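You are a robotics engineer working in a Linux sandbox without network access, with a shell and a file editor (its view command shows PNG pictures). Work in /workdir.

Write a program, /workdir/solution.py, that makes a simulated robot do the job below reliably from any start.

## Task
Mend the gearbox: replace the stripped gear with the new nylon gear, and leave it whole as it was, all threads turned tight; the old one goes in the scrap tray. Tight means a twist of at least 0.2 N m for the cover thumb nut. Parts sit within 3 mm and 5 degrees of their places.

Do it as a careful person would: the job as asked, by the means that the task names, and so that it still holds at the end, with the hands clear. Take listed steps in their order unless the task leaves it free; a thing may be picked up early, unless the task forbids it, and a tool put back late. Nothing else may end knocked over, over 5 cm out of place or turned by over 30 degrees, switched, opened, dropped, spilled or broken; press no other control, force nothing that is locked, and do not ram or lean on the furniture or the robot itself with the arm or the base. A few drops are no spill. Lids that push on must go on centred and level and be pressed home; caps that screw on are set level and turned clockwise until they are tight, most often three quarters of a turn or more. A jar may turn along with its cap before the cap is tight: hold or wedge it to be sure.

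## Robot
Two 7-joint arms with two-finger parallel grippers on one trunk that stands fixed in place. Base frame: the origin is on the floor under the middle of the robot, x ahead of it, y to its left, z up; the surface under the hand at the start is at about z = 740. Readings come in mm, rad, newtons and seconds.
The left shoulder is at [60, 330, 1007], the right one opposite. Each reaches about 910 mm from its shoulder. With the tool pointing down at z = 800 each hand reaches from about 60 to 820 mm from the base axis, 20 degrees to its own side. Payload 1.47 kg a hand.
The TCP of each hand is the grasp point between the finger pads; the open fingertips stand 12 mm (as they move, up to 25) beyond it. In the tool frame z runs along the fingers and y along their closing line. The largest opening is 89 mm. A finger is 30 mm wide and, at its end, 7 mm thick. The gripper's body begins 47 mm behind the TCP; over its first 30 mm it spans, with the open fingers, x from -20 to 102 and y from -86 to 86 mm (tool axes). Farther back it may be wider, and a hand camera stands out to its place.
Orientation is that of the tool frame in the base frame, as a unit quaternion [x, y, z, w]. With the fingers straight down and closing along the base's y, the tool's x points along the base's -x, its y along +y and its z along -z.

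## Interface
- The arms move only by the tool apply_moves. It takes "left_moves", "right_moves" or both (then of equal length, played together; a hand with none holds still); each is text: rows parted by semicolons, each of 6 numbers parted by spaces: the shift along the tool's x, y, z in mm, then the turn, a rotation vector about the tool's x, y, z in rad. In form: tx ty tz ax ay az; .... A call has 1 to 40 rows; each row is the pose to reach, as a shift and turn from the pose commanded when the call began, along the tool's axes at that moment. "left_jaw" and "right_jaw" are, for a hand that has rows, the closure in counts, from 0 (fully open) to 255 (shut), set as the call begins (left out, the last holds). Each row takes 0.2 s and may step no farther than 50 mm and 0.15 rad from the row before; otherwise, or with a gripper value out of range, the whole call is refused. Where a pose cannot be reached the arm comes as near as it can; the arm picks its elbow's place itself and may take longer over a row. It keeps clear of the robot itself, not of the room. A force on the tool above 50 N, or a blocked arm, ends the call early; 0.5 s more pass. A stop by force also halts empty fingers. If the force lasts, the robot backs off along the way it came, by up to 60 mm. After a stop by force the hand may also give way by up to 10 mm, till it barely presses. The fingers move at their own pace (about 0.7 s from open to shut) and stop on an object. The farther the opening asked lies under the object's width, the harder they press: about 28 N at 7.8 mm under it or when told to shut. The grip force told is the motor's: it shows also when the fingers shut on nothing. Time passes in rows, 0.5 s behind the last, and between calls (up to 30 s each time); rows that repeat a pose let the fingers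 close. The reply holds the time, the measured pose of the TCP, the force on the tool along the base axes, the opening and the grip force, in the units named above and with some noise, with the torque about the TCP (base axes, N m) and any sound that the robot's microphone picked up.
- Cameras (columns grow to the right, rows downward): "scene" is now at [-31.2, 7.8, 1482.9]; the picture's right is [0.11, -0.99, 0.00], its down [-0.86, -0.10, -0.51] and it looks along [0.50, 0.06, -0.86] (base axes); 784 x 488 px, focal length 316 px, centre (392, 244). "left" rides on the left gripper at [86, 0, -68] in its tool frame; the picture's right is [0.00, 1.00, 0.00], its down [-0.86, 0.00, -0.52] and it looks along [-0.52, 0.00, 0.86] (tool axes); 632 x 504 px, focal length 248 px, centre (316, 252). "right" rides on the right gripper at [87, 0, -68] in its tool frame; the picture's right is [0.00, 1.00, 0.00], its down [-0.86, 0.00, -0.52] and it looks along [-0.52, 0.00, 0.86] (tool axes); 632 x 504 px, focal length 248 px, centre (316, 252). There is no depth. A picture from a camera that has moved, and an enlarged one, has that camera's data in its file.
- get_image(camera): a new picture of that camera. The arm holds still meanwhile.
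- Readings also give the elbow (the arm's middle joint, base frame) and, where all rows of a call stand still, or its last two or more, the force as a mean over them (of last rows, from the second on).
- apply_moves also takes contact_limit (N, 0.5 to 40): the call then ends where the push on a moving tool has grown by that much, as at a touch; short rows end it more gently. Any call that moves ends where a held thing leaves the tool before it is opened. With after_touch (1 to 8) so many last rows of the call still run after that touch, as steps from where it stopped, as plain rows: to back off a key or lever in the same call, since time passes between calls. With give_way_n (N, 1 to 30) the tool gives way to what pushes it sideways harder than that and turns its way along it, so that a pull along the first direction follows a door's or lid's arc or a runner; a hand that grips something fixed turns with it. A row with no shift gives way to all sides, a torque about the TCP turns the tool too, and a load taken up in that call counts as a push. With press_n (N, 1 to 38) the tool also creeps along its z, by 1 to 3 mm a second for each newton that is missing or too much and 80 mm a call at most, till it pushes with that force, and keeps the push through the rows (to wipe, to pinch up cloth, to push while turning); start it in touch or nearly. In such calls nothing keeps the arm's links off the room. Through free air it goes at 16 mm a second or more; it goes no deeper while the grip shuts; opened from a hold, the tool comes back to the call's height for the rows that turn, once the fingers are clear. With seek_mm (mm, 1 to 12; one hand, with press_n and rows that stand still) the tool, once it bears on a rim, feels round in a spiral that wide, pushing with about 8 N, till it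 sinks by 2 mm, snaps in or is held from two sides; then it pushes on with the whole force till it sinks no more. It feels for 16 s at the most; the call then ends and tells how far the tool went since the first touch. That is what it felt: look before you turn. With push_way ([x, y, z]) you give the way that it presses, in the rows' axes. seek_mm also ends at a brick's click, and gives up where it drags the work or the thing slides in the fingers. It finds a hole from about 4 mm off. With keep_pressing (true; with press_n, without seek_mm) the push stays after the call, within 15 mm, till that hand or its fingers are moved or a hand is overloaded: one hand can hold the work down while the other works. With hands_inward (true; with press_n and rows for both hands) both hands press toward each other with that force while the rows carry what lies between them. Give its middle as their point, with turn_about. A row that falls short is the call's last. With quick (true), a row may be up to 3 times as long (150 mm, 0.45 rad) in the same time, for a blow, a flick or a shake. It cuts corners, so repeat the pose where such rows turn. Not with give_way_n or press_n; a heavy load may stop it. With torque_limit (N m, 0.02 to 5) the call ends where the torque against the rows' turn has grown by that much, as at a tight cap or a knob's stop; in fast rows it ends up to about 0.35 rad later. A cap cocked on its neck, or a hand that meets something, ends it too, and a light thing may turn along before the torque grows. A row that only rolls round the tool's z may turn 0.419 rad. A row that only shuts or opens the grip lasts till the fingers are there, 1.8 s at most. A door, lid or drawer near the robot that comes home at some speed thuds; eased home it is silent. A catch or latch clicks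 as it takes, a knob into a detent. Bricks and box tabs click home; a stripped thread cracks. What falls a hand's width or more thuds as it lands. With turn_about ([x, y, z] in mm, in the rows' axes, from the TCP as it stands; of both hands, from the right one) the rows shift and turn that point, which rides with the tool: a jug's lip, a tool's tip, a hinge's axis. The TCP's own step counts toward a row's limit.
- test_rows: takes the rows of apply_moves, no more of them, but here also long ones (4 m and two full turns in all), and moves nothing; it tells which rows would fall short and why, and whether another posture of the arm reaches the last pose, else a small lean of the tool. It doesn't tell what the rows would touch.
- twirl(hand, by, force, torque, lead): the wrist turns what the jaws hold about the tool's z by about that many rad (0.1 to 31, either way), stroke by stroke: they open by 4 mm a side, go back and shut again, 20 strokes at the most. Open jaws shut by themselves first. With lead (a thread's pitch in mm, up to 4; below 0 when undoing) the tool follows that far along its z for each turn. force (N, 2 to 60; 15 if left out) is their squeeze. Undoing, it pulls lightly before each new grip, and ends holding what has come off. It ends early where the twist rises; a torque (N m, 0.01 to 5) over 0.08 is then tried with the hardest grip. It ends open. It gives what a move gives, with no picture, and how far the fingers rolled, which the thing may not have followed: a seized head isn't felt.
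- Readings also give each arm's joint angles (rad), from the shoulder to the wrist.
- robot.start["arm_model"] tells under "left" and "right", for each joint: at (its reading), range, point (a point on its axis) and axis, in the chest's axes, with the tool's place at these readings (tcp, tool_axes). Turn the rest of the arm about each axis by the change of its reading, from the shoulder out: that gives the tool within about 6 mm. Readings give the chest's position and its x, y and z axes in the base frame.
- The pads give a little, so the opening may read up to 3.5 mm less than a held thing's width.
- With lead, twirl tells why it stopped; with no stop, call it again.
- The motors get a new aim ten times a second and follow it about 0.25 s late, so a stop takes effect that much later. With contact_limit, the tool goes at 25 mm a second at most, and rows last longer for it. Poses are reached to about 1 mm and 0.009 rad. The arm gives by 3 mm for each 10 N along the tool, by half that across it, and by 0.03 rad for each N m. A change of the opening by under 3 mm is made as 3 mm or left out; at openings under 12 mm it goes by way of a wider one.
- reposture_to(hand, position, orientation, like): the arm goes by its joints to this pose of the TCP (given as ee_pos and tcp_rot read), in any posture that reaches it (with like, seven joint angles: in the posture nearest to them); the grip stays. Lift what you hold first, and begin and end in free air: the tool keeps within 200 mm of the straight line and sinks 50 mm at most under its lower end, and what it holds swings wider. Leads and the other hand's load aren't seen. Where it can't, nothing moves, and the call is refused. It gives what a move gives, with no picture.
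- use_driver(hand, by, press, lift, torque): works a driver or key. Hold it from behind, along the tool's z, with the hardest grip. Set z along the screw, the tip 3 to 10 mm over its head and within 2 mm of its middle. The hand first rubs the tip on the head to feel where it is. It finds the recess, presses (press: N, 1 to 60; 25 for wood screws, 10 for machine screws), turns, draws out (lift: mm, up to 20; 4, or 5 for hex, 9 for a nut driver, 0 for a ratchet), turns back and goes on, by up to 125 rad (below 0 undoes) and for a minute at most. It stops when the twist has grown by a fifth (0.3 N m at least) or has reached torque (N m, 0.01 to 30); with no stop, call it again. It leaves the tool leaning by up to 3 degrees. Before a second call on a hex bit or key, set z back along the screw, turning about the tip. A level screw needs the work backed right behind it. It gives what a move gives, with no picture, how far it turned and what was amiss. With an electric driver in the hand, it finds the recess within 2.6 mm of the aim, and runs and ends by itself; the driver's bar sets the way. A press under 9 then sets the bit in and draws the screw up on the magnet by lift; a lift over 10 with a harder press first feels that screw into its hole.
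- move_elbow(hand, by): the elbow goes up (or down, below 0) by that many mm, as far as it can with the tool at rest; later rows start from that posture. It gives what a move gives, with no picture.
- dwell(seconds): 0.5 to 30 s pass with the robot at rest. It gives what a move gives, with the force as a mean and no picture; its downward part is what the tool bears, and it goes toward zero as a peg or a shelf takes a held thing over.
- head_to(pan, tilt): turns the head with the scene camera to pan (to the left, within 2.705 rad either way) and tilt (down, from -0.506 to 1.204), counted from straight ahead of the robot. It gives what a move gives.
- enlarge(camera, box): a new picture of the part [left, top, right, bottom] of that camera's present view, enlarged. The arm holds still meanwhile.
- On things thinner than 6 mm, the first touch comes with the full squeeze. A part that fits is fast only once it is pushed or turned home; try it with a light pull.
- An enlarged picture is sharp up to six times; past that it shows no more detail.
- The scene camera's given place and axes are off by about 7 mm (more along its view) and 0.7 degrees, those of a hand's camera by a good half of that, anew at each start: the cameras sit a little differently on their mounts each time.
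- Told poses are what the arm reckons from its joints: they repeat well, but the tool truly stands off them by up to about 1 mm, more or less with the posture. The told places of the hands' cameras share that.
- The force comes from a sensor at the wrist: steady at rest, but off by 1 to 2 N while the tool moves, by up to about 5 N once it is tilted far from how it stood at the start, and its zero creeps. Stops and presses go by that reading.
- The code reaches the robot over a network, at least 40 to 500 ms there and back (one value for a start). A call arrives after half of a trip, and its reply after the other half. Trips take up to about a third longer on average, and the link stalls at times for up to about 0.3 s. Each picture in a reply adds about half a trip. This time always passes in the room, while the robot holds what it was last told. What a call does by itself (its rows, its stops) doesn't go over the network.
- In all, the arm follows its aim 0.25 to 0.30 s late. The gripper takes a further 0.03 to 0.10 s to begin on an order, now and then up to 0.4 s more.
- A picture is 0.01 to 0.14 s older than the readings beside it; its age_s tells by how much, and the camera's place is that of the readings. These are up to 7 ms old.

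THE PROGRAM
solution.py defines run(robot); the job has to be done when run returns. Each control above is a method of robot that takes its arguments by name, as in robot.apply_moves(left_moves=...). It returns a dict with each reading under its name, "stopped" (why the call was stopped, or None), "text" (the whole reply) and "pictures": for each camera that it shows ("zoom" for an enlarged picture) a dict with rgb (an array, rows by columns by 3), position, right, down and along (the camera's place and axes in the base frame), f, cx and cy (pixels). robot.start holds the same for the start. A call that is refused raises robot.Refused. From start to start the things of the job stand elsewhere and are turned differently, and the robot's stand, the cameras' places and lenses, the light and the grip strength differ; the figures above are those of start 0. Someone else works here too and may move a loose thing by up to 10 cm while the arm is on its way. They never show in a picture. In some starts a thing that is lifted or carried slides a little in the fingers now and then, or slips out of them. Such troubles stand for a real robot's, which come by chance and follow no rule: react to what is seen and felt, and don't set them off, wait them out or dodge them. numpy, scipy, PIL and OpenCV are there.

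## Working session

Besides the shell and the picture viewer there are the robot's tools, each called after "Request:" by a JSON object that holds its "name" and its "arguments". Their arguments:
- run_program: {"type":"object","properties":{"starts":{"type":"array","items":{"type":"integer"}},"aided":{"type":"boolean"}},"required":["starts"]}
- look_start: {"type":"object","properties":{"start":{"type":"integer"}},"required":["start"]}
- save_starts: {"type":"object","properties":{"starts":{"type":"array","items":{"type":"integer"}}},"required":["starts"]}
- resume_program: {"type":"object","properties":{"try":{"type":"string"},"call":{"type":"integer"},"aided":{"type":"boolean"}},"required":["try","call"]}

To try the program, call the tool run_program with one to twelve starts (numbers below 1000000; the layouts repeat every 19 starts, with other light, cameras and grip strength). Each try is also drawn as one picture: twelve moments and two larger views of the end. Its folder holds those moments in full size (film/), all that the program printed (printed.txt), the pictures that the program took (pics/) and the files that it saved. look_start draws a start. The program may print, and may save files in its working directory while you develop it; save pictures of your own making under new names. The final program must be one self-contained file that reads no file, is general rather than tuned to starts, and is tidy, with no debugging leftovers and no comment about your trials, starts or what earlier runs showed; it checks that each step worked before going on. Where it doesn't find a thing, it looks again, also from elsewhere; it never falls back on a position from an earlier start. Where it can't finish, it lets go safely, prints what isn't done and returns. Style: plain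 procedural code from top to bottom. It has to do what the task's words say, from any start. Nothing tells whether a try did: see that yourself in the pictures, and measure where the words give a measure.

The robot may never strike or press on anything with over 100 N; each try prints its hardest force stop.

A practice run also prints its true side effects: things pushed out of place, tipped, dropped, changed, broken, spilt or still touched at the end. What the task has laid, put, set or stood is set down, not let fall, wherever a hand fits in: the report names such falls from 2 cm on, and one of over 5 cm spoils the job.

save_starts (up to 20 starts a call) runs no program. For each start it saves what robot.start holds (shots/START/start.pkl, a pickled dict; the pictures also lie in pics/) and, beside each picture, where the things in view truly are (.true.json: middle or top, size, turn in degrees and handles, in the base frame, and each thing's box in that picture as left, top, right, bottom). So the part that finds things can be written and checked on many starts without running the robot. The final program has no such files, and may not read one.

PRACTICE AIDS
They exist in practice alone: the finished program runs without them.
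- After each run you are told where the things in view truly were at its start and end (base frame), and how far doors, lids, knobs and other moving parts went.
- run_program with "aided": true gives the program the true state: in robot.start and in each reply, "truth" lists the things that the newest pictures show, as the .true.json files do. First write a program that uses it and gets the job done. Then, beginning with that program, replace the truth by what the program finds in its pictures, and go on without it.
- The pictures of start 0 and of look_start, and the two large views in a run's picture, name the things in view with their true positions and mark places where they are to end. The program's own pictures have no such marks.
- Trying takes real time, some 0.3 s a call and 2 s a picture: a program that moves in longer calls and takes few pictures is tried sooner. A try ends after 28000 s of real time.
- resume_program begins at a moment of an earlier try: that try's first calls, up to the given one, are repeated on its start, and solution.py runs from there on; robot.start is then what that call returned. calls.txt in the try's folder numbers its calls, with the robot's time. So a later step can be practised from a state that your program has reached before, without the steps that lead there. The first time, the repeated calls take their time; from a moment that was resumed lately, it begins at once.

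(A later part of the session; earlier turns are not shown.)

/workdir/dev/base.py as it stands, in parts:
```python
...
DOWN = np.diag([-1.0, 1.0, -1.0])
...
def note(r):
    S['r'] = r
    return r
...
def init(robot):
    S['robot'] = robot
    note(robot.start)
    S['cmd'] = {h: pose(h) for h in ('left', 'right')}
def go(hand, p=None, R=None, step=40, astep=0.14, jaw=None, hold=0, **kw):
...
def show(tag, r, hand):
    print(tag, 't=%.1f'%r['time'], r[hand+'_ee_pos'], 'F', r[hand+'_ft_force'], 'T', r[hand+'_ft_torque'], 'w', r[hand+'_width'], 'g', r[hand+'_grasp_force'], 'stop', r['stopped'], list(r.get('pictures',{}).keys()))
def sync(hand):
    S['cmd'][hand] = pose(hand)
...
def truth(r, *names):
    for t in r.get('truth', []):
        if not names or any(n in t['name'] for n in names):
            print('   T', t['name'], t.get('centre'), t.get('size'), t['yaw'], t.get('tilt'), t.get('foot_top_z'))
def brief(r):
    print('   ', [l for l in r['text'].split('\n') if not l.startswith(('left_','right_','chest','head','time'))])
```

```bash
cd /workdir; d=$(ls -d runs/* | tail -1); cat $d/printed.txt; ls $d/pics
```

```text
lift t=252.7 [416.2, -119.1, 865.0] F [-0.6, -0.2, 0.5] T [0.02, -0.1, 0.0] w 25.3 g 27.9 stop None []
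   T cover thumb nut [414.0, -3.0, 807.0] [25.0, 25.0, 14.0] -90.0 0 [800.0, 814.0]
   T cover thumb nut [415.0, -119.0, 844.0] [25.0, 25.0, 14.0] 92.0 2 [837.0, 852.0]
   err [-0.3  0.3  0.1] 0.0045
   err [ 0.3 -0.7 -0.1] 0.0049
   err [0.3 0.4 1.2] 0.0066
   err [-0.1  0.2 -0.8] 0.0075
set t=262.7 [350.3, -199.2, 777.0] F [0.0, 0.3, -0.1] T [-0.05, 0.0, 0.01] w 25.3 g 27.9 stop stopped in row 9 (right hand): the force on the tool changed by as much as was asked; the commanded pose now lies on the row's line, as far along as the tool got []
   T cover thumb nut [414.0, -3.0, 807.0] [25.0, 25.0, 14.0] -90.0 0 [800.0, 814.0]
   T cover thumb nut [350.0, -199.0, 756.0] [25.0, 25.0, 14.0] 88.0 1 [749.0, 763.0]
   err [-1.3  1.1 -1.1] 0.0072
   err [ 0.2 -1.1  0.3] 0.0045
   err [0.1 0.5 0.6] 0.0066
   err [-0.2 -0.8 -1. ] 0.0089
   err [-0.6  0.7  0.2] 0.0045
   err [ 0.8 -0.2  0.5] 0.0066
   err [-0.5 -0.5 -0.6] 0.0049
   err [0.6 0.8 0.6] 0.0102
twirl t=351.2 [413.9, -2.8, 830.5] F [0.2, -0.1, 0.0] T [0.02, 0.02, 0.01] w 38.4 g 0.0 stop None []
    ['fingers rolled: -16.755', 'strokes: 6']
   T cover thumb nut [414.0, -3.0, 810.0] [25.0, 25.0, 14.0] 150.0 0 [803.0, 817.0]
   T cover thumb nut [350.0, -199.0, 756.0] [25.0, 25.0, 14.0] 88.0 0 [749.0, 763.0]
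   T motor gear case [440.0, -61.0, 781.0] [148.0, 144.0, 64.0] -89.0 0 [749.0, 813.0]
twirl t=423.2 [413.3, -3.5, 832.6] F [-0.1, 0.2, -0.1] T [-0.04, -0.02, 0.01] w 38.4 g 0.0 stop None []
    ['fingers rolled: -15.708', 'strokes: 6']
   T cover thumb nut [413.0, -3.0, 812.0] [25.0, 25.0, 14.0] -30.0 0 [805.0, 819.0]
   T cover thumb nut [350.0, -199.0, 756.0] [25.0, 25.0, 14.0] 88.0 0 [749.0, 763.0]
   T motor gear case [440.0, -61.0, 781.0] [148.0, 144.0, 64.0] -89.0 0 [749.0, 813.0]
twirl t=454.2 [412.5, -2.9, 839.6] F [-0.1, 0.0, -0.2] T [0.0, -0.02, 0.0] w 25.3 g 28.1 stop it has come off its thread and is still held []
    ['fingers rolled: -6.283', 'strokes: 3', 'stopped: it has come off its thread and is still held']
   T cover thumb nut [413.0, -3.0, 818.0] [25.0, 25.0, 14.0] -30.0 0 [811.0, 825.0]
   T cover thumb nut [350.0, -199.0, 756.0] [25.0, 25.0, 14.0] 88.0 0 [749.0, 763.0]
   T motor gear case [440.0, -60.0, 781.0] [148.0, 144.0, 64.0] -89.0 0 [749.0, 813.0]
lift t=456.5 [412.7, -3.6, 864.2] F [0.0, 0.2, 0.1] T [-0.04, -0.01, 0.01] w 25.3 g 28.0 stop None []
   err [ 0.  -0.1  0. ] 0.006
   err [ 0.3 -0.1 -0.2] 0.0087
   err [ 0.3 -0.2 -0.3] 0.0057
   err [ 0.2 -0.2 -0.3] 0.0057
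set t=467.0 [349.4, -260.5, 777.1] F [-0.2, 0.1, 1.3] T [-0.06, 0.06, 0.01] w 25.3 g 27.7 stop stopped in row 9 (right hand): the force on the tool changed by as much as was asked; the commanded pose now lies on the row's line, as far along as the tool got []
   err [-0.4  0.9 -0.1] 0.0045
   err [ 0.  -0.6 -0.5] 0.002
   err [ 0.4 -0.4  0.4] 0.008
   err [-0.2  0.3  0.4] 0.002
   T new nylon gear [316.0, -9.0, 763.0] [53.0, 53.0, 28.0] -52.0 0 [749.0, 777.0]
   T gear cover [414.0, -61.0, 806.0] [140.0, 70.0, 23.0] -89.0 0 [795.0, 818.0]
   T cover thumb nut [350.0, -261.0, 756.0] [25.0, 25.0, 14.0] -91.0 0 [749.0, 763.0]
   T cover thumb nut [350.0, -199.0, 756.0] [25.0, 25.0, 14.0] 88.0 0 [749.0, 763.0]
   T mend scrap None [104.0, 104.0] -90.0 None None
   T motor gear case [440.0, -60.0, 781.0] [148.0, 144.0, 64.0] -89.0 0 [749.0, 813.0]
   T repair kit board [415.0, -60.0, 744.0] [600.0, 250.0, 9.0] -90.0 0 [740.0, 749.0]
   T scrap tray [455.0, 160.0, 763.0] [110.0, 110.0, 28.0] -90.0 0 [749.0, 777.0]
   T gearbox leaflet [746.0, -67.0, 873.0] [420.0, 193.0, 265.0] -74.0 0 [740.0, 1005.0]
   err [-0.5  0.2 -0.9] 0.0045
   err [ 0.1 -0.2  0.2] 0.002
grip t=482.8 [415.4, -60.9, 828.4] F [0.4, 0.3, 0.2] T [-0.06, 0.04, 0.01] w 40.0 g 28.3 stop None []
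lift t=486.4 [415.7, -61.5, 860.6] F [0.2, 0.5, -1.1] T [-0.08, 0.02, 0.01] w 40.0 g 27.8 stop None []
   T new nylon gear [316.0, -9.0, 763.0] [53.0, 53.0, 28.0] -52.0 0 [749.0, 777.0]
   T gear cover [414.0, -61.0, 838.0] [140.0, 70.0, 23.0] -89.0 0 [827.0, 850.0]
   T cover thumb nut [350.0, -261.0, 756.0] [25.0, 25.0, 14.0] -91.0 0 [749.0, 763.0]
   T cover thumb nut [350.0, -199.0, 756.0] [25.0, 25.0, 14.0] 88.0 0 [749.0, 763.0]
   T stripped gear [414.0, -61.0, 791.0] [53.0, 53.0, 28.0] -89.0 0 [777.0, 805.0]
   T mend scrap None [104.0, 104.0] -90.0 None None
   T motor gear case [440.0, -60.0, 781.0] [148.0, 144.0, 64.0] -89.0 0 [749.0, 813.0]
   T repair kit board [415.0, -60.0, 744.0] [600.0, 250.0, 9.0] -90.0 0 [740.0, 749.0]
   T scrap tray [455.0, 160.0, 763.0] [110.0, 110.0, 28.0] -90.0 0 [749.0, 777.0]
   T gearbox leaflet [746.0, -67.0, 873.0] [420.0, 193.0, 265.0] -74.0 0 [740.0, 1005.0]
set t=492.0 [470.7, -240.2, 782.4] F [0.3, 0.1, 0.0] T [-0.04, 0.01, 0.02] w 40.0 g 27.6 stop stopped in row 6 (right hand): the force on the tool changed by as much as was asked; the commanded pose now lies on the row's line, as far along as the tool got []
   T new nylon gear [316.0, -9.0, 763.0] [53.0, 53.0, 28.0] -52.0 0 [749.0, 777.0]
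   T gear cover [469.0, -240.0, 760.0] [140.0, 70.0, 23.0] -89.0 0 [749.0, 772.0]
   T cover thumb nut [350.0, -261.0, 756.0] [25.0, 25.0, 14.0] -91.0 0 [749.0, 763.0]
   T cover thumb nut [350.0, -199.0, 756.0] [25.0, 25.0, 14.0] 88.0 0 [749.0, 763.0]
   T stripped gear [414.0, -61.0, 791.0] [53.0, 53.0, 28.0] -89.0 0 [777.0, 805.0]
   T mend scrap None [104.0, 104.0] -90.0 None None
   T motor gear case [440.0, -60.0, 781.0] [148.0, 144.0, 64.0] -89.0 0 [749.0, 813.0]
   T repair kit board [415.0, -60.0, 744.0] [600.0, 250.0, 9.0] -90.0 0 [740.0, 749.0]
   T gearbox leaflet [746.0, -67.0, 873.0] [420.0, 193.0, 265.0] -74.0 0 [740.0, 1005.0]
   T scrap tray [455.0, 160.0, 763.0] [110.0, 110.0, 28.0] -90.0 0 [749.0, 777.0]
   err [ 0.6 -0.2  0.5] 0.0066
   err [0.1 0.2 0.4] 0.0072
   err [0.  0.1 0.2] 0.0045
   err [-0.3  0.  -0.6] 0.0045
   T new nylon gear [316.0, -9.0, 763.0] [53.0, 53.0, 28.0] -52.0 0 [749.0, 777.0]
   T gear cover [469.0, -240.0, 760.0] [140.0, 70.0, 23.0] -89.0 0 [749.0, 772.0]
   T cover thumb nut [350.0, -261.0, 756.0] [25.0, 25.0, 14.0] -91.0 0 [749.0, 763.0]
   T cover thumb nut [350.0, -199.0, 756.0] [25.0, 25.0, 14.0] 88.0 0 [749.0, 763.0]
   T stripped gear [414.0, -61.0, 791.0] [53.0, 53.0, 28.0] -89.0 0 [777.0, 805.0]
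   T mend scrap None [104.0, 104.0] -90.0 None None
   T motor gear case [440.0, -60.0, 781.0] [148.0, 144.0, 64.0] -89.0 0 [749.0, 813.0]
   T repair kit board [415.0, -60.0, 744.0] [600.0, 250.0, 9.0] -90.0 0 [740.0, 749.0]
   T scrap tray [455.0, 160.0, 763.0] [110.0, 110.0, 28.0] -90.0 0 [749.0, 777.0]
   T gearbox leaflet [746.0, -67.0, 873.0] [420.0, 193.0, 265.0] -74.0 0 [740.0, 1005.0]
052_zoom.json
052_zoom.png
054_zoom.json
054_zoom.png
062_zoom.json
062_zoom.png
078_zoom.json
078_zoom.png
081_zoom.json
081_zoom.png
084_zoom.json
084_zoom.png
100_right.json
100_right.png
101_zoom.json
101_zoom.png
106_zoom.json
106_zoom.png
108_zoom.json
108_zoom.png
114_right.json
114_right.png
120_right.json
120_right.png
121_zoom.json
121_zoom.png
123_zoom.json
123_zoom.png
```

```bash
cd /workdir; cat > dev/mont.py <<'EOF'
import sys
from PIL import Image, ImageDraw
def mont(files, out, cols=3, scale=1.0):
    ims=[Image.open(f).convert('RGB') for f in files]
    w=int(max(i.width for i in ims)*scale); h=int(max(i.height for i in ims)*scale)
    rows=(len(ims)+cols-1)//cols
    W=Image.new('RGB',(w*cols,h*rows))
    for k,(i,f) in enumerate(zip(ims,files)):
        i=i.resize((int(i.width*scale),int(i.height*scale)),Image.LANCZOS)
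        ImageDraw.Draw(i).text((3,3),'/'.join(f.split('/')[-3:]).replace('pics/',''),fill=(255,255,0))
        W.paste(i,((k%cols)*w,(k//cols)*h))
    W.save(out)
if __name__=='__main__':
    mont(sys.argv[4:], sys.argv[1], int(sys.argv[2]), float(sys.argv[3]))
EOF
d=runs/005_start0/pics; python3 dev/mont.py pics/m.png 3 1 $d/054_zoom.png $d/100_right.png $d/101_zoom.png $d/106_zoom.png $d/108_zoom.png $d/114_right.png $d/120_right.png $d/121_zoom.png $d/123_zoom.png
```

```text
(no output)
```

View /workdir/pics/m.png

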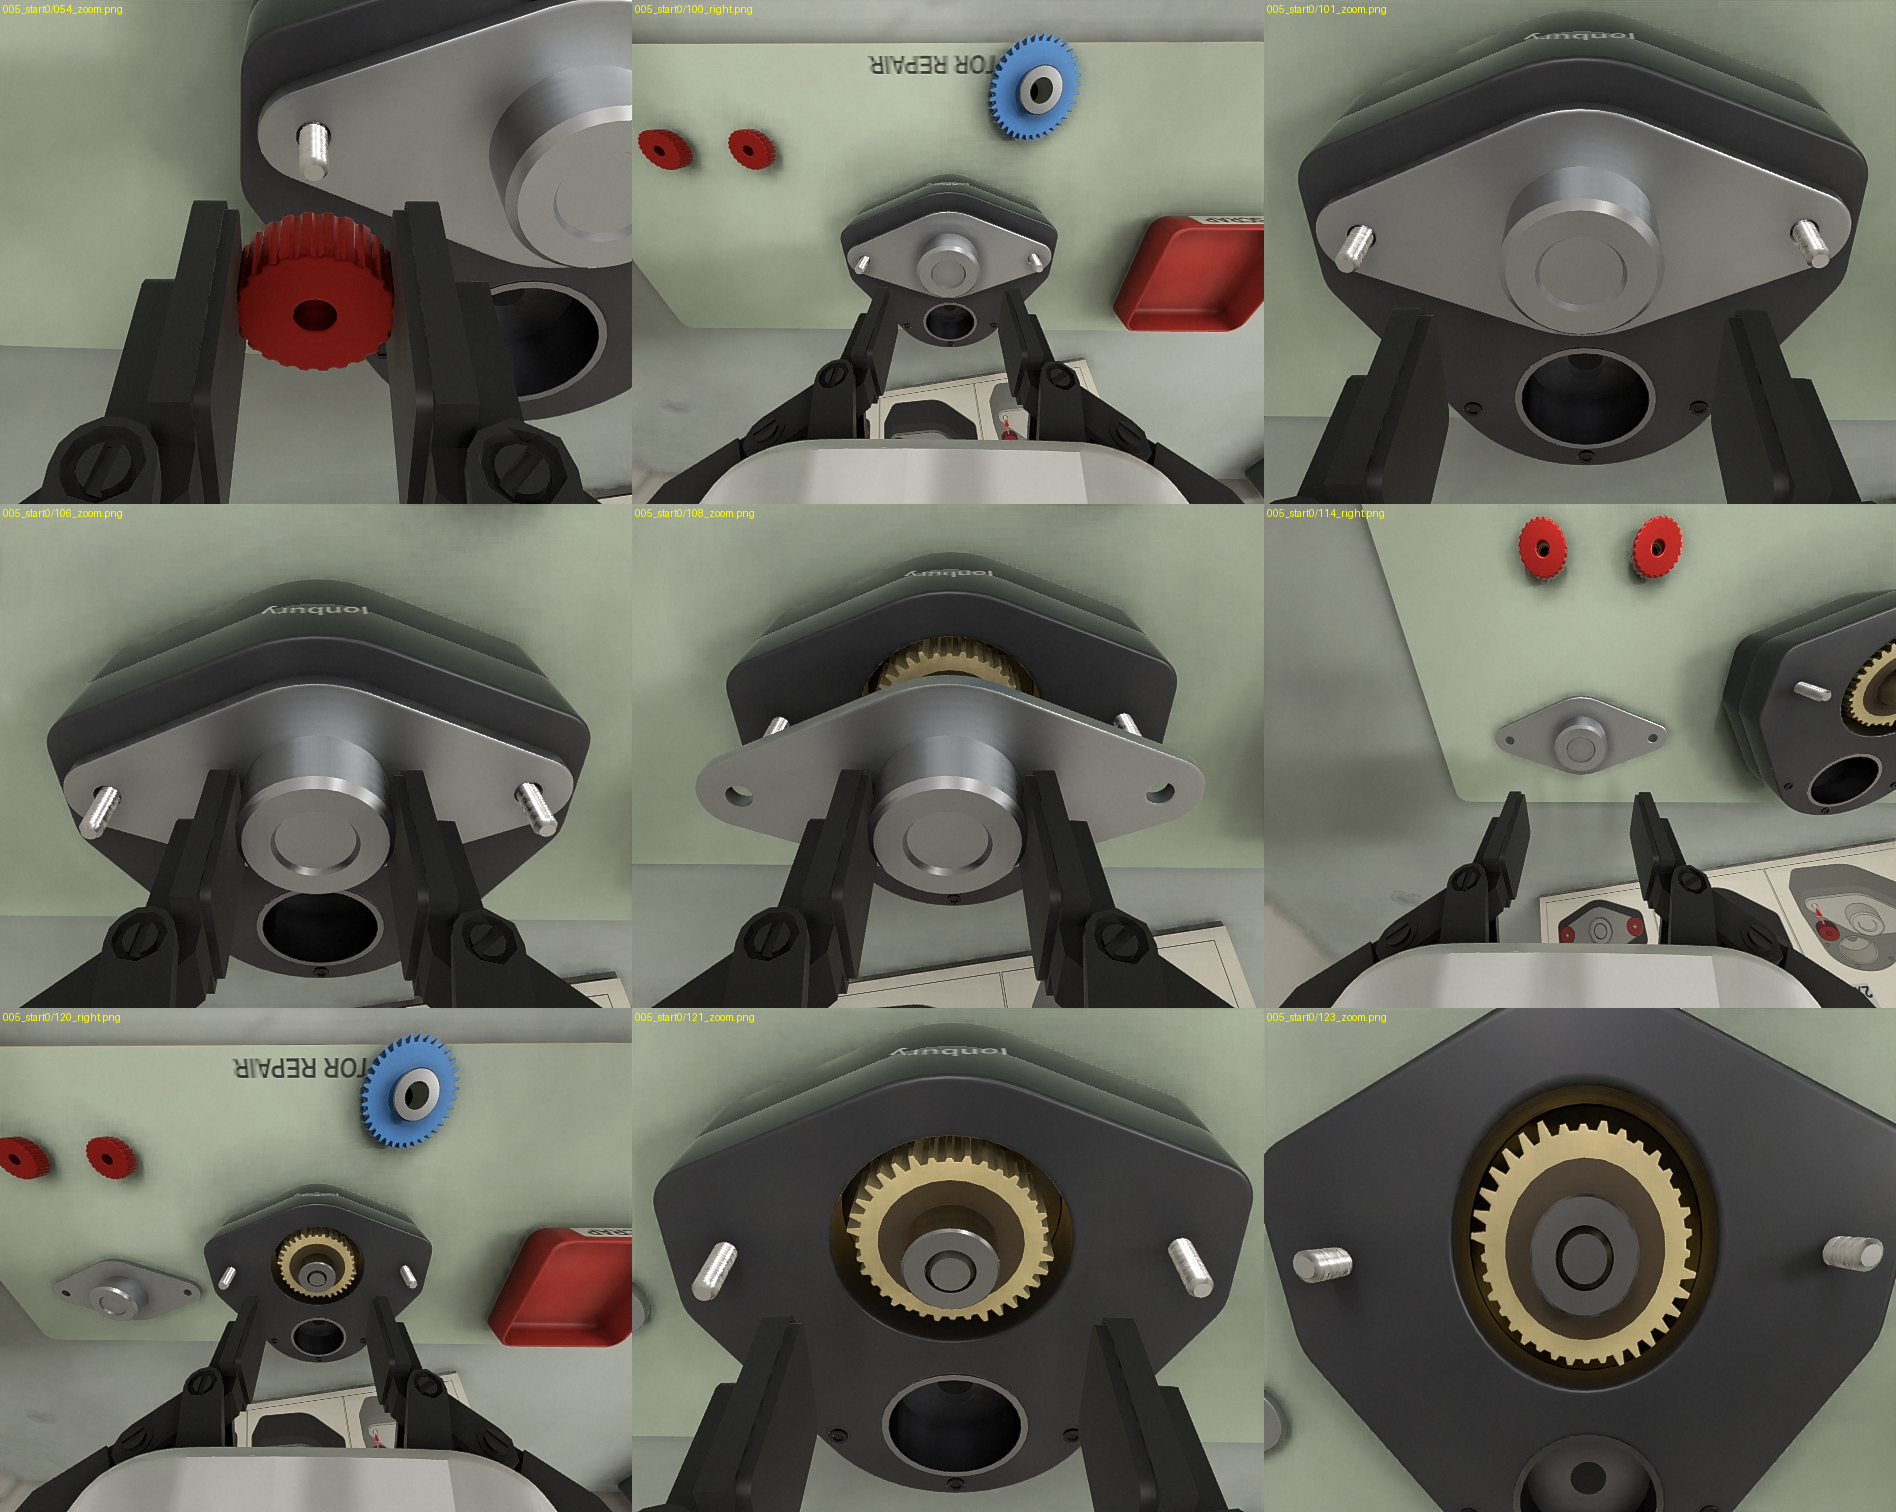

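```bash
cd /workdir; cat > dev/e5.py <<'EOF'
def run(robot):
    init(robot)
    H='right'
    r = go(H, [414,-60.5,860.], DOWN, jaw=130)
    r = go(H, [414,-60.5,821.], DOWN, step=10)
    r = go(H, jaw=255, hold=4); show('grip', r, H)
    r = robot.enlarge(camera=H, box=[196, 190, 436, 382]); truth(r,'stripped')
    r = go(H, [414,-60.5,865.], DOWN, step=2, contact_limit=15); show('lift', r, H)
    r = robot.enlarge(camera=H, box=[196, 190, 436, 382]); truth(r,'stripped','case')
    r = go(H, [455,160,865.], DOWN); show('tray', r, H)
    r = go(H, [455,160,810.], DOWN)
    r = go(H, [455,160,785.], DOWN, step=2, contact_limit=3); show('set', r, H)
    r = go(H, jaw=130, hold=3)
    r = go(H, [455,160,870.], DOWN)
    r = robot.get_image(camera=H); truth(r,'stripped')
    r = go(H, [414,-60.5,860.], DOWN)
    r = robot.enlarge(camera=H, box=[196, 170, 436, 362])
    r = go(H, [500,-61,860.], DOWN)
    r = robot.enlarge(camera=H, box=[166, 0, 466, 240])
    r = go(H, [316,-9,860.], DOWN)
    r = go(H, [316,-9,830.], DOWN)
    r = robot.enlarge(camera=H, box=[196, 170, 436, 362])
    r = go(H, [316,-9,792.], DOWN, step=10)
    r = go(H, jaw=255, hold=4); show('grip', r, H)
    r = go(H, [316,-9,865.], DOWN, step=15)
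    r = robot.enlarge(camera=H, box=[196, 190, 436, 382]); truth(r,'new')
    r = go(H, [414,-60.5,865.], DOWN)
    r = go(H, [414,-60.5,855.], DOWN)
    r = robot.enlarge(camera=H, box=[196, 190, 436, 382]); truth(r,'new')
    r = go(H, [414,-60.5,812.], DOWN, step=2, contact_limit=4); show('insert', r, H)
    r = robot.enlarge(camera=H, box=[196, 190, 436, 382]); truth(r,'new','case')
EOF
cat dev/base.py dev/e5.py > solution.py; tail -1 runs/005_start0/calls.txt
```

```text
102 504.6 s enlarge
```

Request:
{"name": "resume_program", "arguments": {"try": "005_start0", "call": 102, "aided": true}}

```text
start 0: the program ran to its end; ended at 551 s after 28 calls; force stops 0; side effects: mend gear is still touched; picture: runs/006_start0/film.png
truly, at the start (base frame, mm): new nylon gear middle [316.0, -9.0, 763.0], turned -52.0 degrees; gear cover middle [415.0, -60.0, 806.0], turned -90.0 degrees; cover thumb nut middle [415.0, -2.0, 807.0], turned -90.0 degrees; cover thumb nut middle [415.0, -118.0, 807.0], turned -90.0 degrees; mend scrap top [455.0, 160.0, 753.0], turned -90.0 degrees; motor gear case middle [441.0, -60.0, 781.0], turned -90.0 degrees; repair kit board middle [415.0, -60.0, 744.0], turned -90.0 degrees; scrap tray middle [455.0, 160.0, 763.0], turned -90.0 degrees; gearbox leaflet middle [746.0, -67.0, 873.0], turned -74.0 degrees
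truly, at the end (base frame, mm): new nylon gear middle [414.0, -60.0, 791.0], turned -52.0 degrees; gear cover middle [469.0, -240.0, 760.0], turned -89.0 degrees; cover thumb nut middle [350.0, -261.0, 756.0], turned -91.0 degrees; cover thumb nut middle [350.0, -199.0, 756.0], turned 88.0 degrees; stripped gear middle [456.0, 160.0, 767.0], turned -89.0 degrees; mend scrap top [455.0, 160.0, 753.0], turned -90.0 degrees; motor gear case middle [440.0, -60.0, 781.0], turned -89.0 degrees; repair kit board middle [415.0, -60.0, 744.0], turned -90.0 degrees; scrap tray middle [455.0, 160.0, 763.0], turned -90.0 degrees; gearbox leaflet middle [746.0, -67.0, 873.0], turned -74.0 degrees
grip t=510.2 [413.9, -60.4, 821.7] F [0.3, -0.8, -0.2] T [-0.03, 0.0, 0.01] w 24.0 g 28.0 stop None []
   T stripped gear [414.0, -61.0, 791.0] [53.0, 53.0, 28.0] -89.0 0 [777.0, 805.0]
lift t=516.0 [414.2, -60.7, 866.3] F [0.1, 0.5, -1.4] T [-0.08, 0.0, 0.0] w 24.0 g 27.5 stop None []
   T stripped gear [414.0, -60.0, 835.0] [53.0, 53.0, 28.0] -89.0 0 [821.0, 849.0]
   T motor gear case [440.0, -60.0, 781.0] [148.0, 144.0, 64.0] -89.0 0 [749.0, 813.0]
tray t=519.3 [456.3, 159.3, 867.3] F [-0.1, 0.2, -1.1] T [-0.04, -0.01, 0.0] w 24.0 g 27.5 stop None []
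set t=523.4 [455.8, 159.9, 798.0] F [0.5, 0.4, 0.3] T [0.01, 0.05, 0.01] w 24.0 g 28.2 stop stopped in row 10 (right hand): the force on the tool changed by as much as was asked; the commanded pose now lies on the row's line, as far along as the tool got []
   T stripped gear [456.0, 160.0, 767.0] [53.0, 53.0, 28.0] -89.0 0 [753.0, 781.0]
grip t=540.3 [316.3, -9.3, 791.6] F [0.4, -0.4, 0.2] T [-0.03, 0.05, 0.01] w 23.7 g 28.8 stop None []
   T new nylon gear [316.0, -9.0, 837.0] [53.0, 53.0, 28.0] -52.0 0 [822.0, 851.0]
   T new nylon gear [414.0, -60.0, 827.0] [53.0, 53.0, 28.0] -52.0 0 [813.0, 841.0]
insert t=550.6 [414.2, -60.3, 819.5] F [0.6, -0.2, 0.1] T [-0.08, 0.07, 0.0] w 23.7 g 28.0 stop stopped in row 20 (right hand): the force on the tool changed by as much as was asked; the commanded pose now lies on the row's line, as far along as the tool got []
   T new nylon gear [414.0, -60.0, 791.0] [53.0, 53.0, 28.0] -52.0 0 [777.0, 805.0]
   T motor gear case [440.0, -60.0, 781.0] [148.0, 144.0, 64.0] -89.0 0 [749.0, 813.0]
```

```bash
cd /workdir; d=$(ls -d runs/* | tail -1); cat $d/printed.txt; python3 dev/mont.py pics/m.png 3 1 $d/pics/*.png;  tail -1 $d/calls.txt
```

```text
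grip t=510.2 [413.9, -60.4, 821.7] F [0.3, -0.8, -0.2] T [-0.03, 0.0, 0.01] w 24.0 g 28.0 stop None []
   T stripped gear [414.0, -61.0, 791.0] [53.0, 53.0, 28.0] -89.0 0 [777.0, 805.0]
lift t=516.0 [414.2, -60.7, 866.3] F [0.1, 0.5, -1.4] T [-0.08, 0.0, 0.0] w 24.0 g 27.5 stop None []
   T stripped gear [414.0, -60.0, 835.0] [53.0, 53.0, 28.0] -89.0 0 [821.0, 849.0]
   T motor gear case [440.0, -60.0, 781.0] [148.0, 144.0, 64.0] -89.0 0 [749.0, 813.0]
tray t=519.3 [456.3, 159.3, 867.3] F [-0.1, 0.2, -1.1] T [-0.04, -0.01, 0.0] w 24.0 g 27.5 stop None []
set t=523.4 [455.8, 159.9, 798.0] F [0.5, 0.4, 0.3] T [0.01, 0.05, 0.01] w 24.0 g 28.2 stop stopped in row 10 (right hand): the force on the tool changed by as much as was asked; the commanded pose now lies on the row's line, as far along as the tool got []
   T stripped gear [456.0, 160.0, 767.0] [53.0, 53.0, 28.0] -89.0 0 [753.0, 781.0]
grip t=540.3 [316.3, -9.3, 791.6] F [0.4, -0.4, 0.2] T [-0.03, 0.05, 0.01] w 23.7 g 28.8 stop None []
   T new nylon gear [316.0, -9.0, 837.0] [53.0, 53.0, 28.0] -52.0 0 [822.0, 851.0]
   T new nylon gear [414.0, -60.0, 827.0] [53.0, 53.0, 28.0] -52.0 0 [813.0, 841.0]
insert t=550.6 [414.2, -60.3, 819.5] F [0.6, -0.2, 0.1] T [-0.08, 0.07, 0.0] w 23.7 g 28.0 stop stopped in row 20 (right hand): the force on the tool changed by as much as was asked; the commanded pose now lies on the row's line, as far along as the tool got []
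   T new nylon gear [414.0, -60.0, 791.0] [53.0, 53.0, 28.0] -52.0 0 [777.0, 805.0]
   T motor gear case [440.0, -60.0, 781.0] [148.0, 144.0, 64.0] -89.0 0 [749.0, 813.0]
130 551.0 s enlarge
```

View /workdir/pics/m.png

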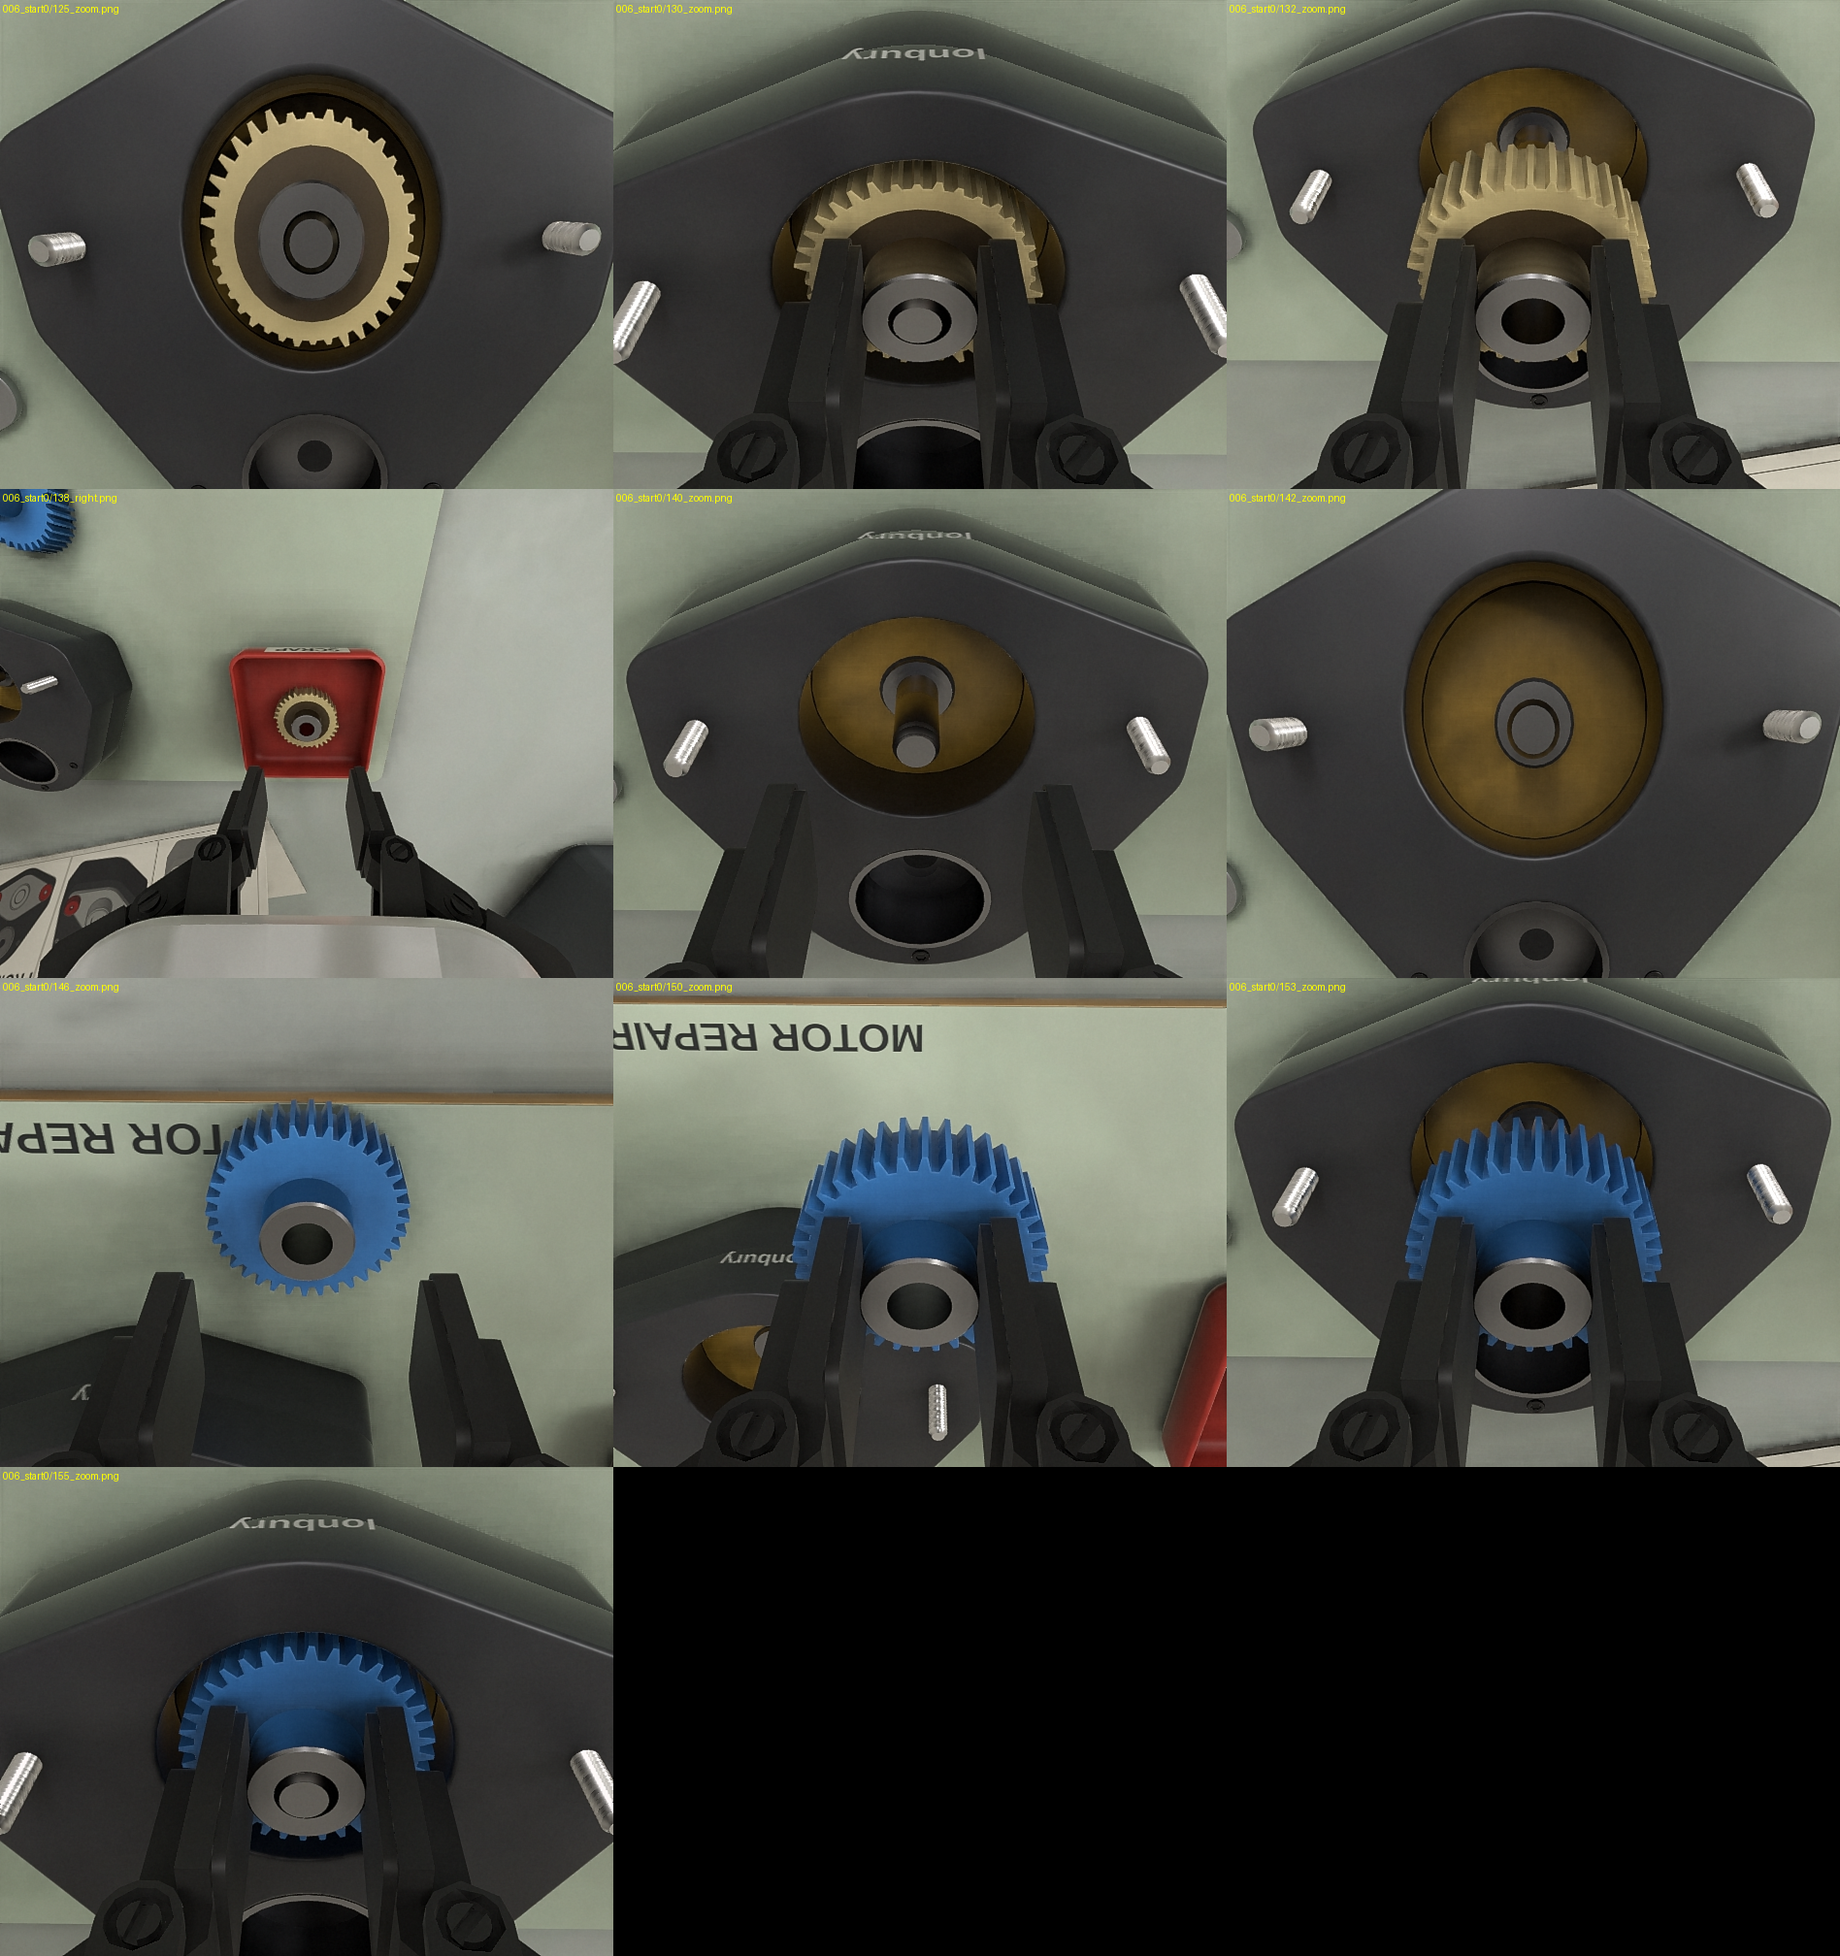

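```bash
cd /workdir; cat > dev/e6.py <<'EOF'
def run(robot):
    init(robot)
    H='right'
    r = go(H, jaw=130, hold=3)
    r = go(H, [414,-60.5,860.], DOWN)
    r = robot.enlarge(camera=H, box=[196, 170, 436, 362]); truth(r,'new','case')
    r = go(H, [469,-240,860.], DOWN, jaw=90)
    r = go(H, [469,-240,825.], DOWN)
    r = robot.enlarge(camera=H, box=[176, 150, 456, 374])
    r = go(H, [469,-240,781.], DOWN, step=10)
    r = go(H, jaw=255, hold=4); show('grip', r, H)
    r = go(H, [469,-240,860.], DOWN, step=15)
    r = go(H, [414,-60.7,860.], DOWN)
    r = go(H, [414,-60.7,852.], DOWN)
    r = robot.enlarge(camera=H, box=[156, 150, 476, 406]); truth(r,'gear cover','case')
    r = go(H, [414,-60.7,820.], DOWN, step=2, contact_limit=4); show('insert', r, H)
    r = robot.enlarge(camera=H, box=[156, 150, 476, 406]); truth(r,'gear cover','case')
    r = go(H, jaw=90, hold=3)
    r = go(H, [414,-60.7,860.], DOWN)
    r = robot.enlarge(camera=H, box=[196, 170, 436, 362]); truth(r,'gear cover','case')
    r = go(H, [350,-199,860.], DOWN, jaw=130)
    r = go(H, [350,-199,777.], DOWN, step=20)
    r = go(H, jaw=255, hold=4); show('grip', r, H)
    r = go(H, [350,-199,860.], DOWN, step=15)
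    r = go(H, [415,-118.6,860.], DOWN)
    r = go(H, [415,-118.6,848.], DOWN)
    r = robot.enlarge(camera=H, box=[216, 220, 416, 380]); truth(r,'nut','case')
    r = go(H, [415,-118.6,828.], DOWN, step=1.5, contact_limit=4); show('insert', r, H)
    r = robot.enlarge(camera=H, box=[216, 220, 416, 380]); truth(r,'nut','case')
    for i in range(4):
        r = note(robot.twirl(hand=H, by=31, lead=1.0, force=20, torque=0.3)); sync(H)
        show('twirl', r, H); brief(r)
        r2 = robot.enlarge(camera=H, box=[216, 220, 416, 380]); truth(r2,'nut','case')
        if r['stopped']: break
EOF
cat dev/base.py dev/e6.py > solution.py
```

```text
(no output)
```

Request:
{"name": "resume_program", "arguments": {"try": "006_start0", "call": 130, "aided": true}}

```text
start 0: the program ran to its end; ended at 759 s after 32 calls; force stops 0; side effects: none; picture: runs/007_start0/film.png
truly, at the start (base frame, mm): new nylon gear middle [316.0, -9.0, 763.0], turned -52.0 degrees; gear cover middle [415.0, -60.0, 806.0], turned -90.0 degrees; cover thumb nut middle [415.0, -2.0, 807.0], turned -90.0 degrees; cover thumb nut middle [415.0, -118.0, 807.0], turned -90.0 degrees; mend scrap top [455.0, 160.0, 753.0], turned -90.0 degrees; motor gear case middle [441.0, -60.0, 781.0], turned -90.0 degrees; repair kit board middle [415.0, -60.0, 744.0], turned -90.0 degrees; scrap tray middle [455.0, 160.0, 763.0], turned -90.0 degrees; gearbox leaflet middle [746.0, -67.0, 873.0], turned -74.0 degrees
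truly, at the end (base frame, mm): new nylon gear middle [414.0, -61.0, 791.0], turned -51.0 degrees; gear cover middle [415.0, -62.0, 806.0], turned -89.0 degrees; cover thumb nut middle [350.0, -261.0, 756.0], turned -91.0 degrees; cover thumb nut middle [415.0, -120.0, 807.0], turned 129.0 degrees; stripped gear middle [456.0, 160.0, 767.0], turned -89.0 degrees; mend scrap top [455.0, 160.0, 753.0], turned -90.0 degrees; motor gear case middle [440.0, -61.0, 781.0], turned -89.0 degrees; repair kit board middle [415.0, -60.0, 744.0], turned -90.0 degrees; scrap tray middle [455.0, 160.0, 763.0], turned -90.0 degrees; gearbox leaflet middle [746.0, -67.0, 873.0], turned -74.0 degrees
0.0, 23.0] -89.0 0 [795.0, 818.0]
   T motor gear case [440.0, -60.0, 781.0] [148.0, 144.0, 64.0] -89.0 0 [749.0, 813.0]
   T gear cover [415.0, -61.0, 806.0] [140.0, 70.0, 23.0] -89.0 0 [795.0, 818.0]
   T motor gear case [440.0, -60.0, 781.0] [148.0, 144.0, 64.0] -89.0 0 [749.0, 813.0]
grip t=580.9 [349.6, -198.1, 776.7] F [0.7, -0.1, 0.2] T [0.01, 0.11, 0.01] w 25.3 g 27.9 stop None []
   T cover thumb nut [350.0, -261.0, 756.0] [25.0, 25.0, 14.0] -91.0 0 [749.0, 763.0]
   T cover thumb nut [415.0, -118.0, 828.0] [25.0, 25.0, 14.0] 89.0 1 [821.0, 835.0]
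   T motor gear case [440.0, -60.0, 781.0] [148.0, 144.0, 64.0] -89.0 0 [749.0, 813.0]
insert t=588.6 [414.7, -118.4, 837.7] F [0.1, -0.1, -0.3] T [-0.1, 0.03, 0.0] w 25.3 g 27.6 stop stopped in row 9 (right hand): the force on the tool changed by as much as was asked; the commanded pose now lies on the row's line, as far along as the tool got []
   T cover thumb nut [350.0, -261.0, 756.0] [25.0, 25.0, 14.0] -91.0 0 [749.0, 763.0]
   T cover thumb nut [415.0, -118.0, 818.0] [25.0, 25.0, 14.0] 89.0 1 [811.0, 825.0]
   T motor gear case [440.0, -60.0, 781.0] [148.0, 144.0, 64.0] -89.0 0 [749.0, 813.0]
twirl t=652.8 [415.2, -119.6, 834.1] F [0.2, 0.5, 0.3] T [-0.1, 0.02, 0.0] w 38.4 g 0.0 stop None []
    ['fingers rolled: 20.944', 'strokes: 7']
   T cover thumb nut [350.0, -261.0, 756.0] [25.0, 25.0, 14.0] -91.0 0 [749.0, 763.0]
   T cover thumb nut [415.0, -119.0, 810.0] [25.0, 25.0, 14.0] -29.0 0 [803.0, 817.0]
   T motor gear case [440.0, -61.0, 781.0] [148.0, 144.0, 64.0] -89.0 0 [749.0, 813.0]
twirl t=713.0 [416.5, -118.7, 831.9] F [0.1, 0.0, -0.1] T [-0.01, 0.01, 0.01] w 38.4 g 0.1 stop None []
    ['fingers rolled: 15.708', 'strokes: 6']
   T cover thumb nut [350.0, -261.0, 756.0] [25.0, 25.0, 14.0] -91.0 0 [749.0, 763.0]
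   T cover thumb nut [415.0, -119.0, 808.0] [25.0, 25.0, 14.0] 151.0 0 [801.0, 815.0]
   T motor gear case [440.0, -61.0, 781.0] [148.0, 144.0, 64.0] -89.0 0 [749.0, 813.0]
twirl t=758.6 [415.7, -119.9, 830.7] F [0.0, 0.2, -0.2] T [-0.03, 0.0, 0.01] w 38.4 g 0.1 stop the twist at the wrist rose to the torque asked for []
    ['fingers rolled: 6.789', 'strokes: 5', 'stopped: the twist at the wrist rose to the torque asked for']
   T cover thumb nut [350.0, -261.0, 756.0] [25.0, 25.0, 14.0] -91.0 0 [749.0, 763.0]
   T cover thumb nut [415.0, -120.0, 807.0] [25.0, 25.0, 14.0] 129.0 0 [800.0, 814.0]
   T motor gear case [440.0, -61.0, 781.0] [148.0, 144.0, 64.0] -89.0 0 [749.0, 813.0]
```

```bash
cd /workdir; d=$(ls -d runs/* | tail -1); cat $d/printed.txt; python3 dev/mont.py pics/m.png 3 0.8 $(ls $d/pics/*.png | tail -n +2);  tail -1 $d/calls.txt
```

```text
   T new nylon gear [414.0, -60.0, 791.0] [53.0, 53.0, 28.0] -52.0 0 [777.0, 805.0]
   T motor gear case [440.0, -60.0, 781.0] [148.0, 144.0, 64.0] -89.0 0 [749.0, 813.0]
grip t=562.1 [468.3, -240.1, 781.2] F [0.1, 0.4, 0.2] T [-0.05, 0.03, -0.01] w 40.0 g 27.8 stop None []
   T gear cover [414.0, -60.0, 831.0] [140.0, 70.0, 23.0] -89.0 0 [820.0, 843.0]
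   T motor gear case [440.0, -60.0, 781.0] [148.0, 144.0, 64.0] -89.0 0 [749.0, 813.0]
insert t=571.5 [414.3, -60.9, 827.1] F [0.5, 0.2, 0.6] T [0.02, 0.07, 0.01] w 40.0 g 27.5 stop stopped in row 15 (right hand): the force on the tool changed by as much as was asked; the commanded pose now lies on the row's line, as far along as the tool got []
   T gear cover [415.0, -61.0, 806.0] [140.0, 70.0, 23.0] -89.0 0 [795.0, 818.0]
   T motor gear case [440.0, -60.0, 781.0] [148.0, 144.0, 64.0] -89.0 0 [749.0, 813.0]
   T gear cover [415.0, -61.0, 806.0] [140.0, 70.0, 23.0] -89.0 0 [795.0, 818.0]
   T motor gear case [440.0, -60.0, 781.0] [148.0, 144.0, 64.0] -89.0 0 [749.0, 813.0]
grip t=580.9 [349.6, -198.1, 776.7] F [0.7, -0.1, 0.2] T [0.01, 0.11, 0.01] w 25.3 g 27.9 stop None []
   T cover thumb nut [350.0, -261.0, 756.0] [25.0, 25.0, 14.0] -91.0 0 [749.0, 763.0]
   T cover thumb nut [415.0, -118.0, 828.0] [25.0, 25.0, 14.0] 89.0 1 [821.0, 835.0]
   T motor gear case [440.0, -60.0, 781.0] [148.0, 144.0, 64.0] -89.0 0 [749.0, 813.0]
insert t=588.6 [414.7, -118.4, 837.7] F [0.1, -0.1, -0.3] T [-0.1, 0.03, 0.0] w 25.3 g 27.6 stop stopped in row 9 (right hand): the force on the tool changed by as much as was asked; the commanded pose now lies on the row's line, as far along as the tool got []
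   T cover thumb nut [350.0, -261.0, 756.0] [25.0, 25.0, 14.0] -91.0 0 [749.0, 763.0]
   T cover thumb nut [415.0, -118.0, 818.0] [25.0, 25.0, 14.0] 89.0 1 [811.0, 825.0]
   T motor gear case [440.0, -60.0, 781.0] [148.0, 144.0, 64.0] -89.0 0 [749.0, 813.0]
twirl t=652.8 [415.2, -119.6, 834.1] F [0.2, 0.5, 0.3] T [-0.1, 0.02, 0.0] w 38.4 g 0.0 stop None []
    ['fingers rolled: 20.944', 'strokes: 7']
   T cover thumb nut [350.0, -261.0, 756.0] [25.0, 25.0, 14.0] -91.0 0 [749.0, 763.0]
   T cover thumb nut [415.0, -119.0, 810.0] [25.0, 25.0, 14.0] -29.0 0 [803.0, 817.0]
   T motor gear case [440.0, -61.0, 781.0] [148.0, 144.0, 64.0] -89.0 0 [749.0, 813.0]
twirl t=713.0 [416.5, -118.7, 831.9] F [0.1, 0.0, -0.1] T [-0.01, 0.01, 0.01] w 38.4 g 0.1 stop None []
    ['fingers rolled: 15.708', 'strokes: 6']
   T cover thumb nut [350.0, -261.0, 756.0] [25.0, 25.0, 14.0] -91.0 0 [749.0, 763.0]
   T cover thumb nut [415.0, -119.0, 808.0] [25.0, 25.0, 14.0] 151.0 0 [801.0, 815.0]
   T motor gear case [440.0, -61.0, 781.0] [148.0, 144.0, 64.0] -89.0 0 [749.0, 813.0]
twirl t=758.6 [415.7, -119.9, 830.7] F [0.0, 0.2, -0.2] T [-0.03, 0.0, 0.01] w 38.4 g 0.1 stop the twist at the wrist rose to the torque asked for []
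    ['fingers rolled: 6.789', 'strokes: 5', 'stopped: the twist at the wrist rose to the torque asked for']
   T cover thumb nut [350.0, -261.0, 756.0] [25.0, 25.0, 14.0] -91.0 0 [749.0, 763.0]
   T cover thumb nut [415.0, -120.0, 807.0] [25.0, 25.0, 14.0] 129.0 0 [800.0, 814.0]
   T motor gear case [440.0, -61.0, 781.0] [148.0, 144.0, 64.0] -89.0 0 [749.0, 813.0]
162 758.9 s enlarge
```

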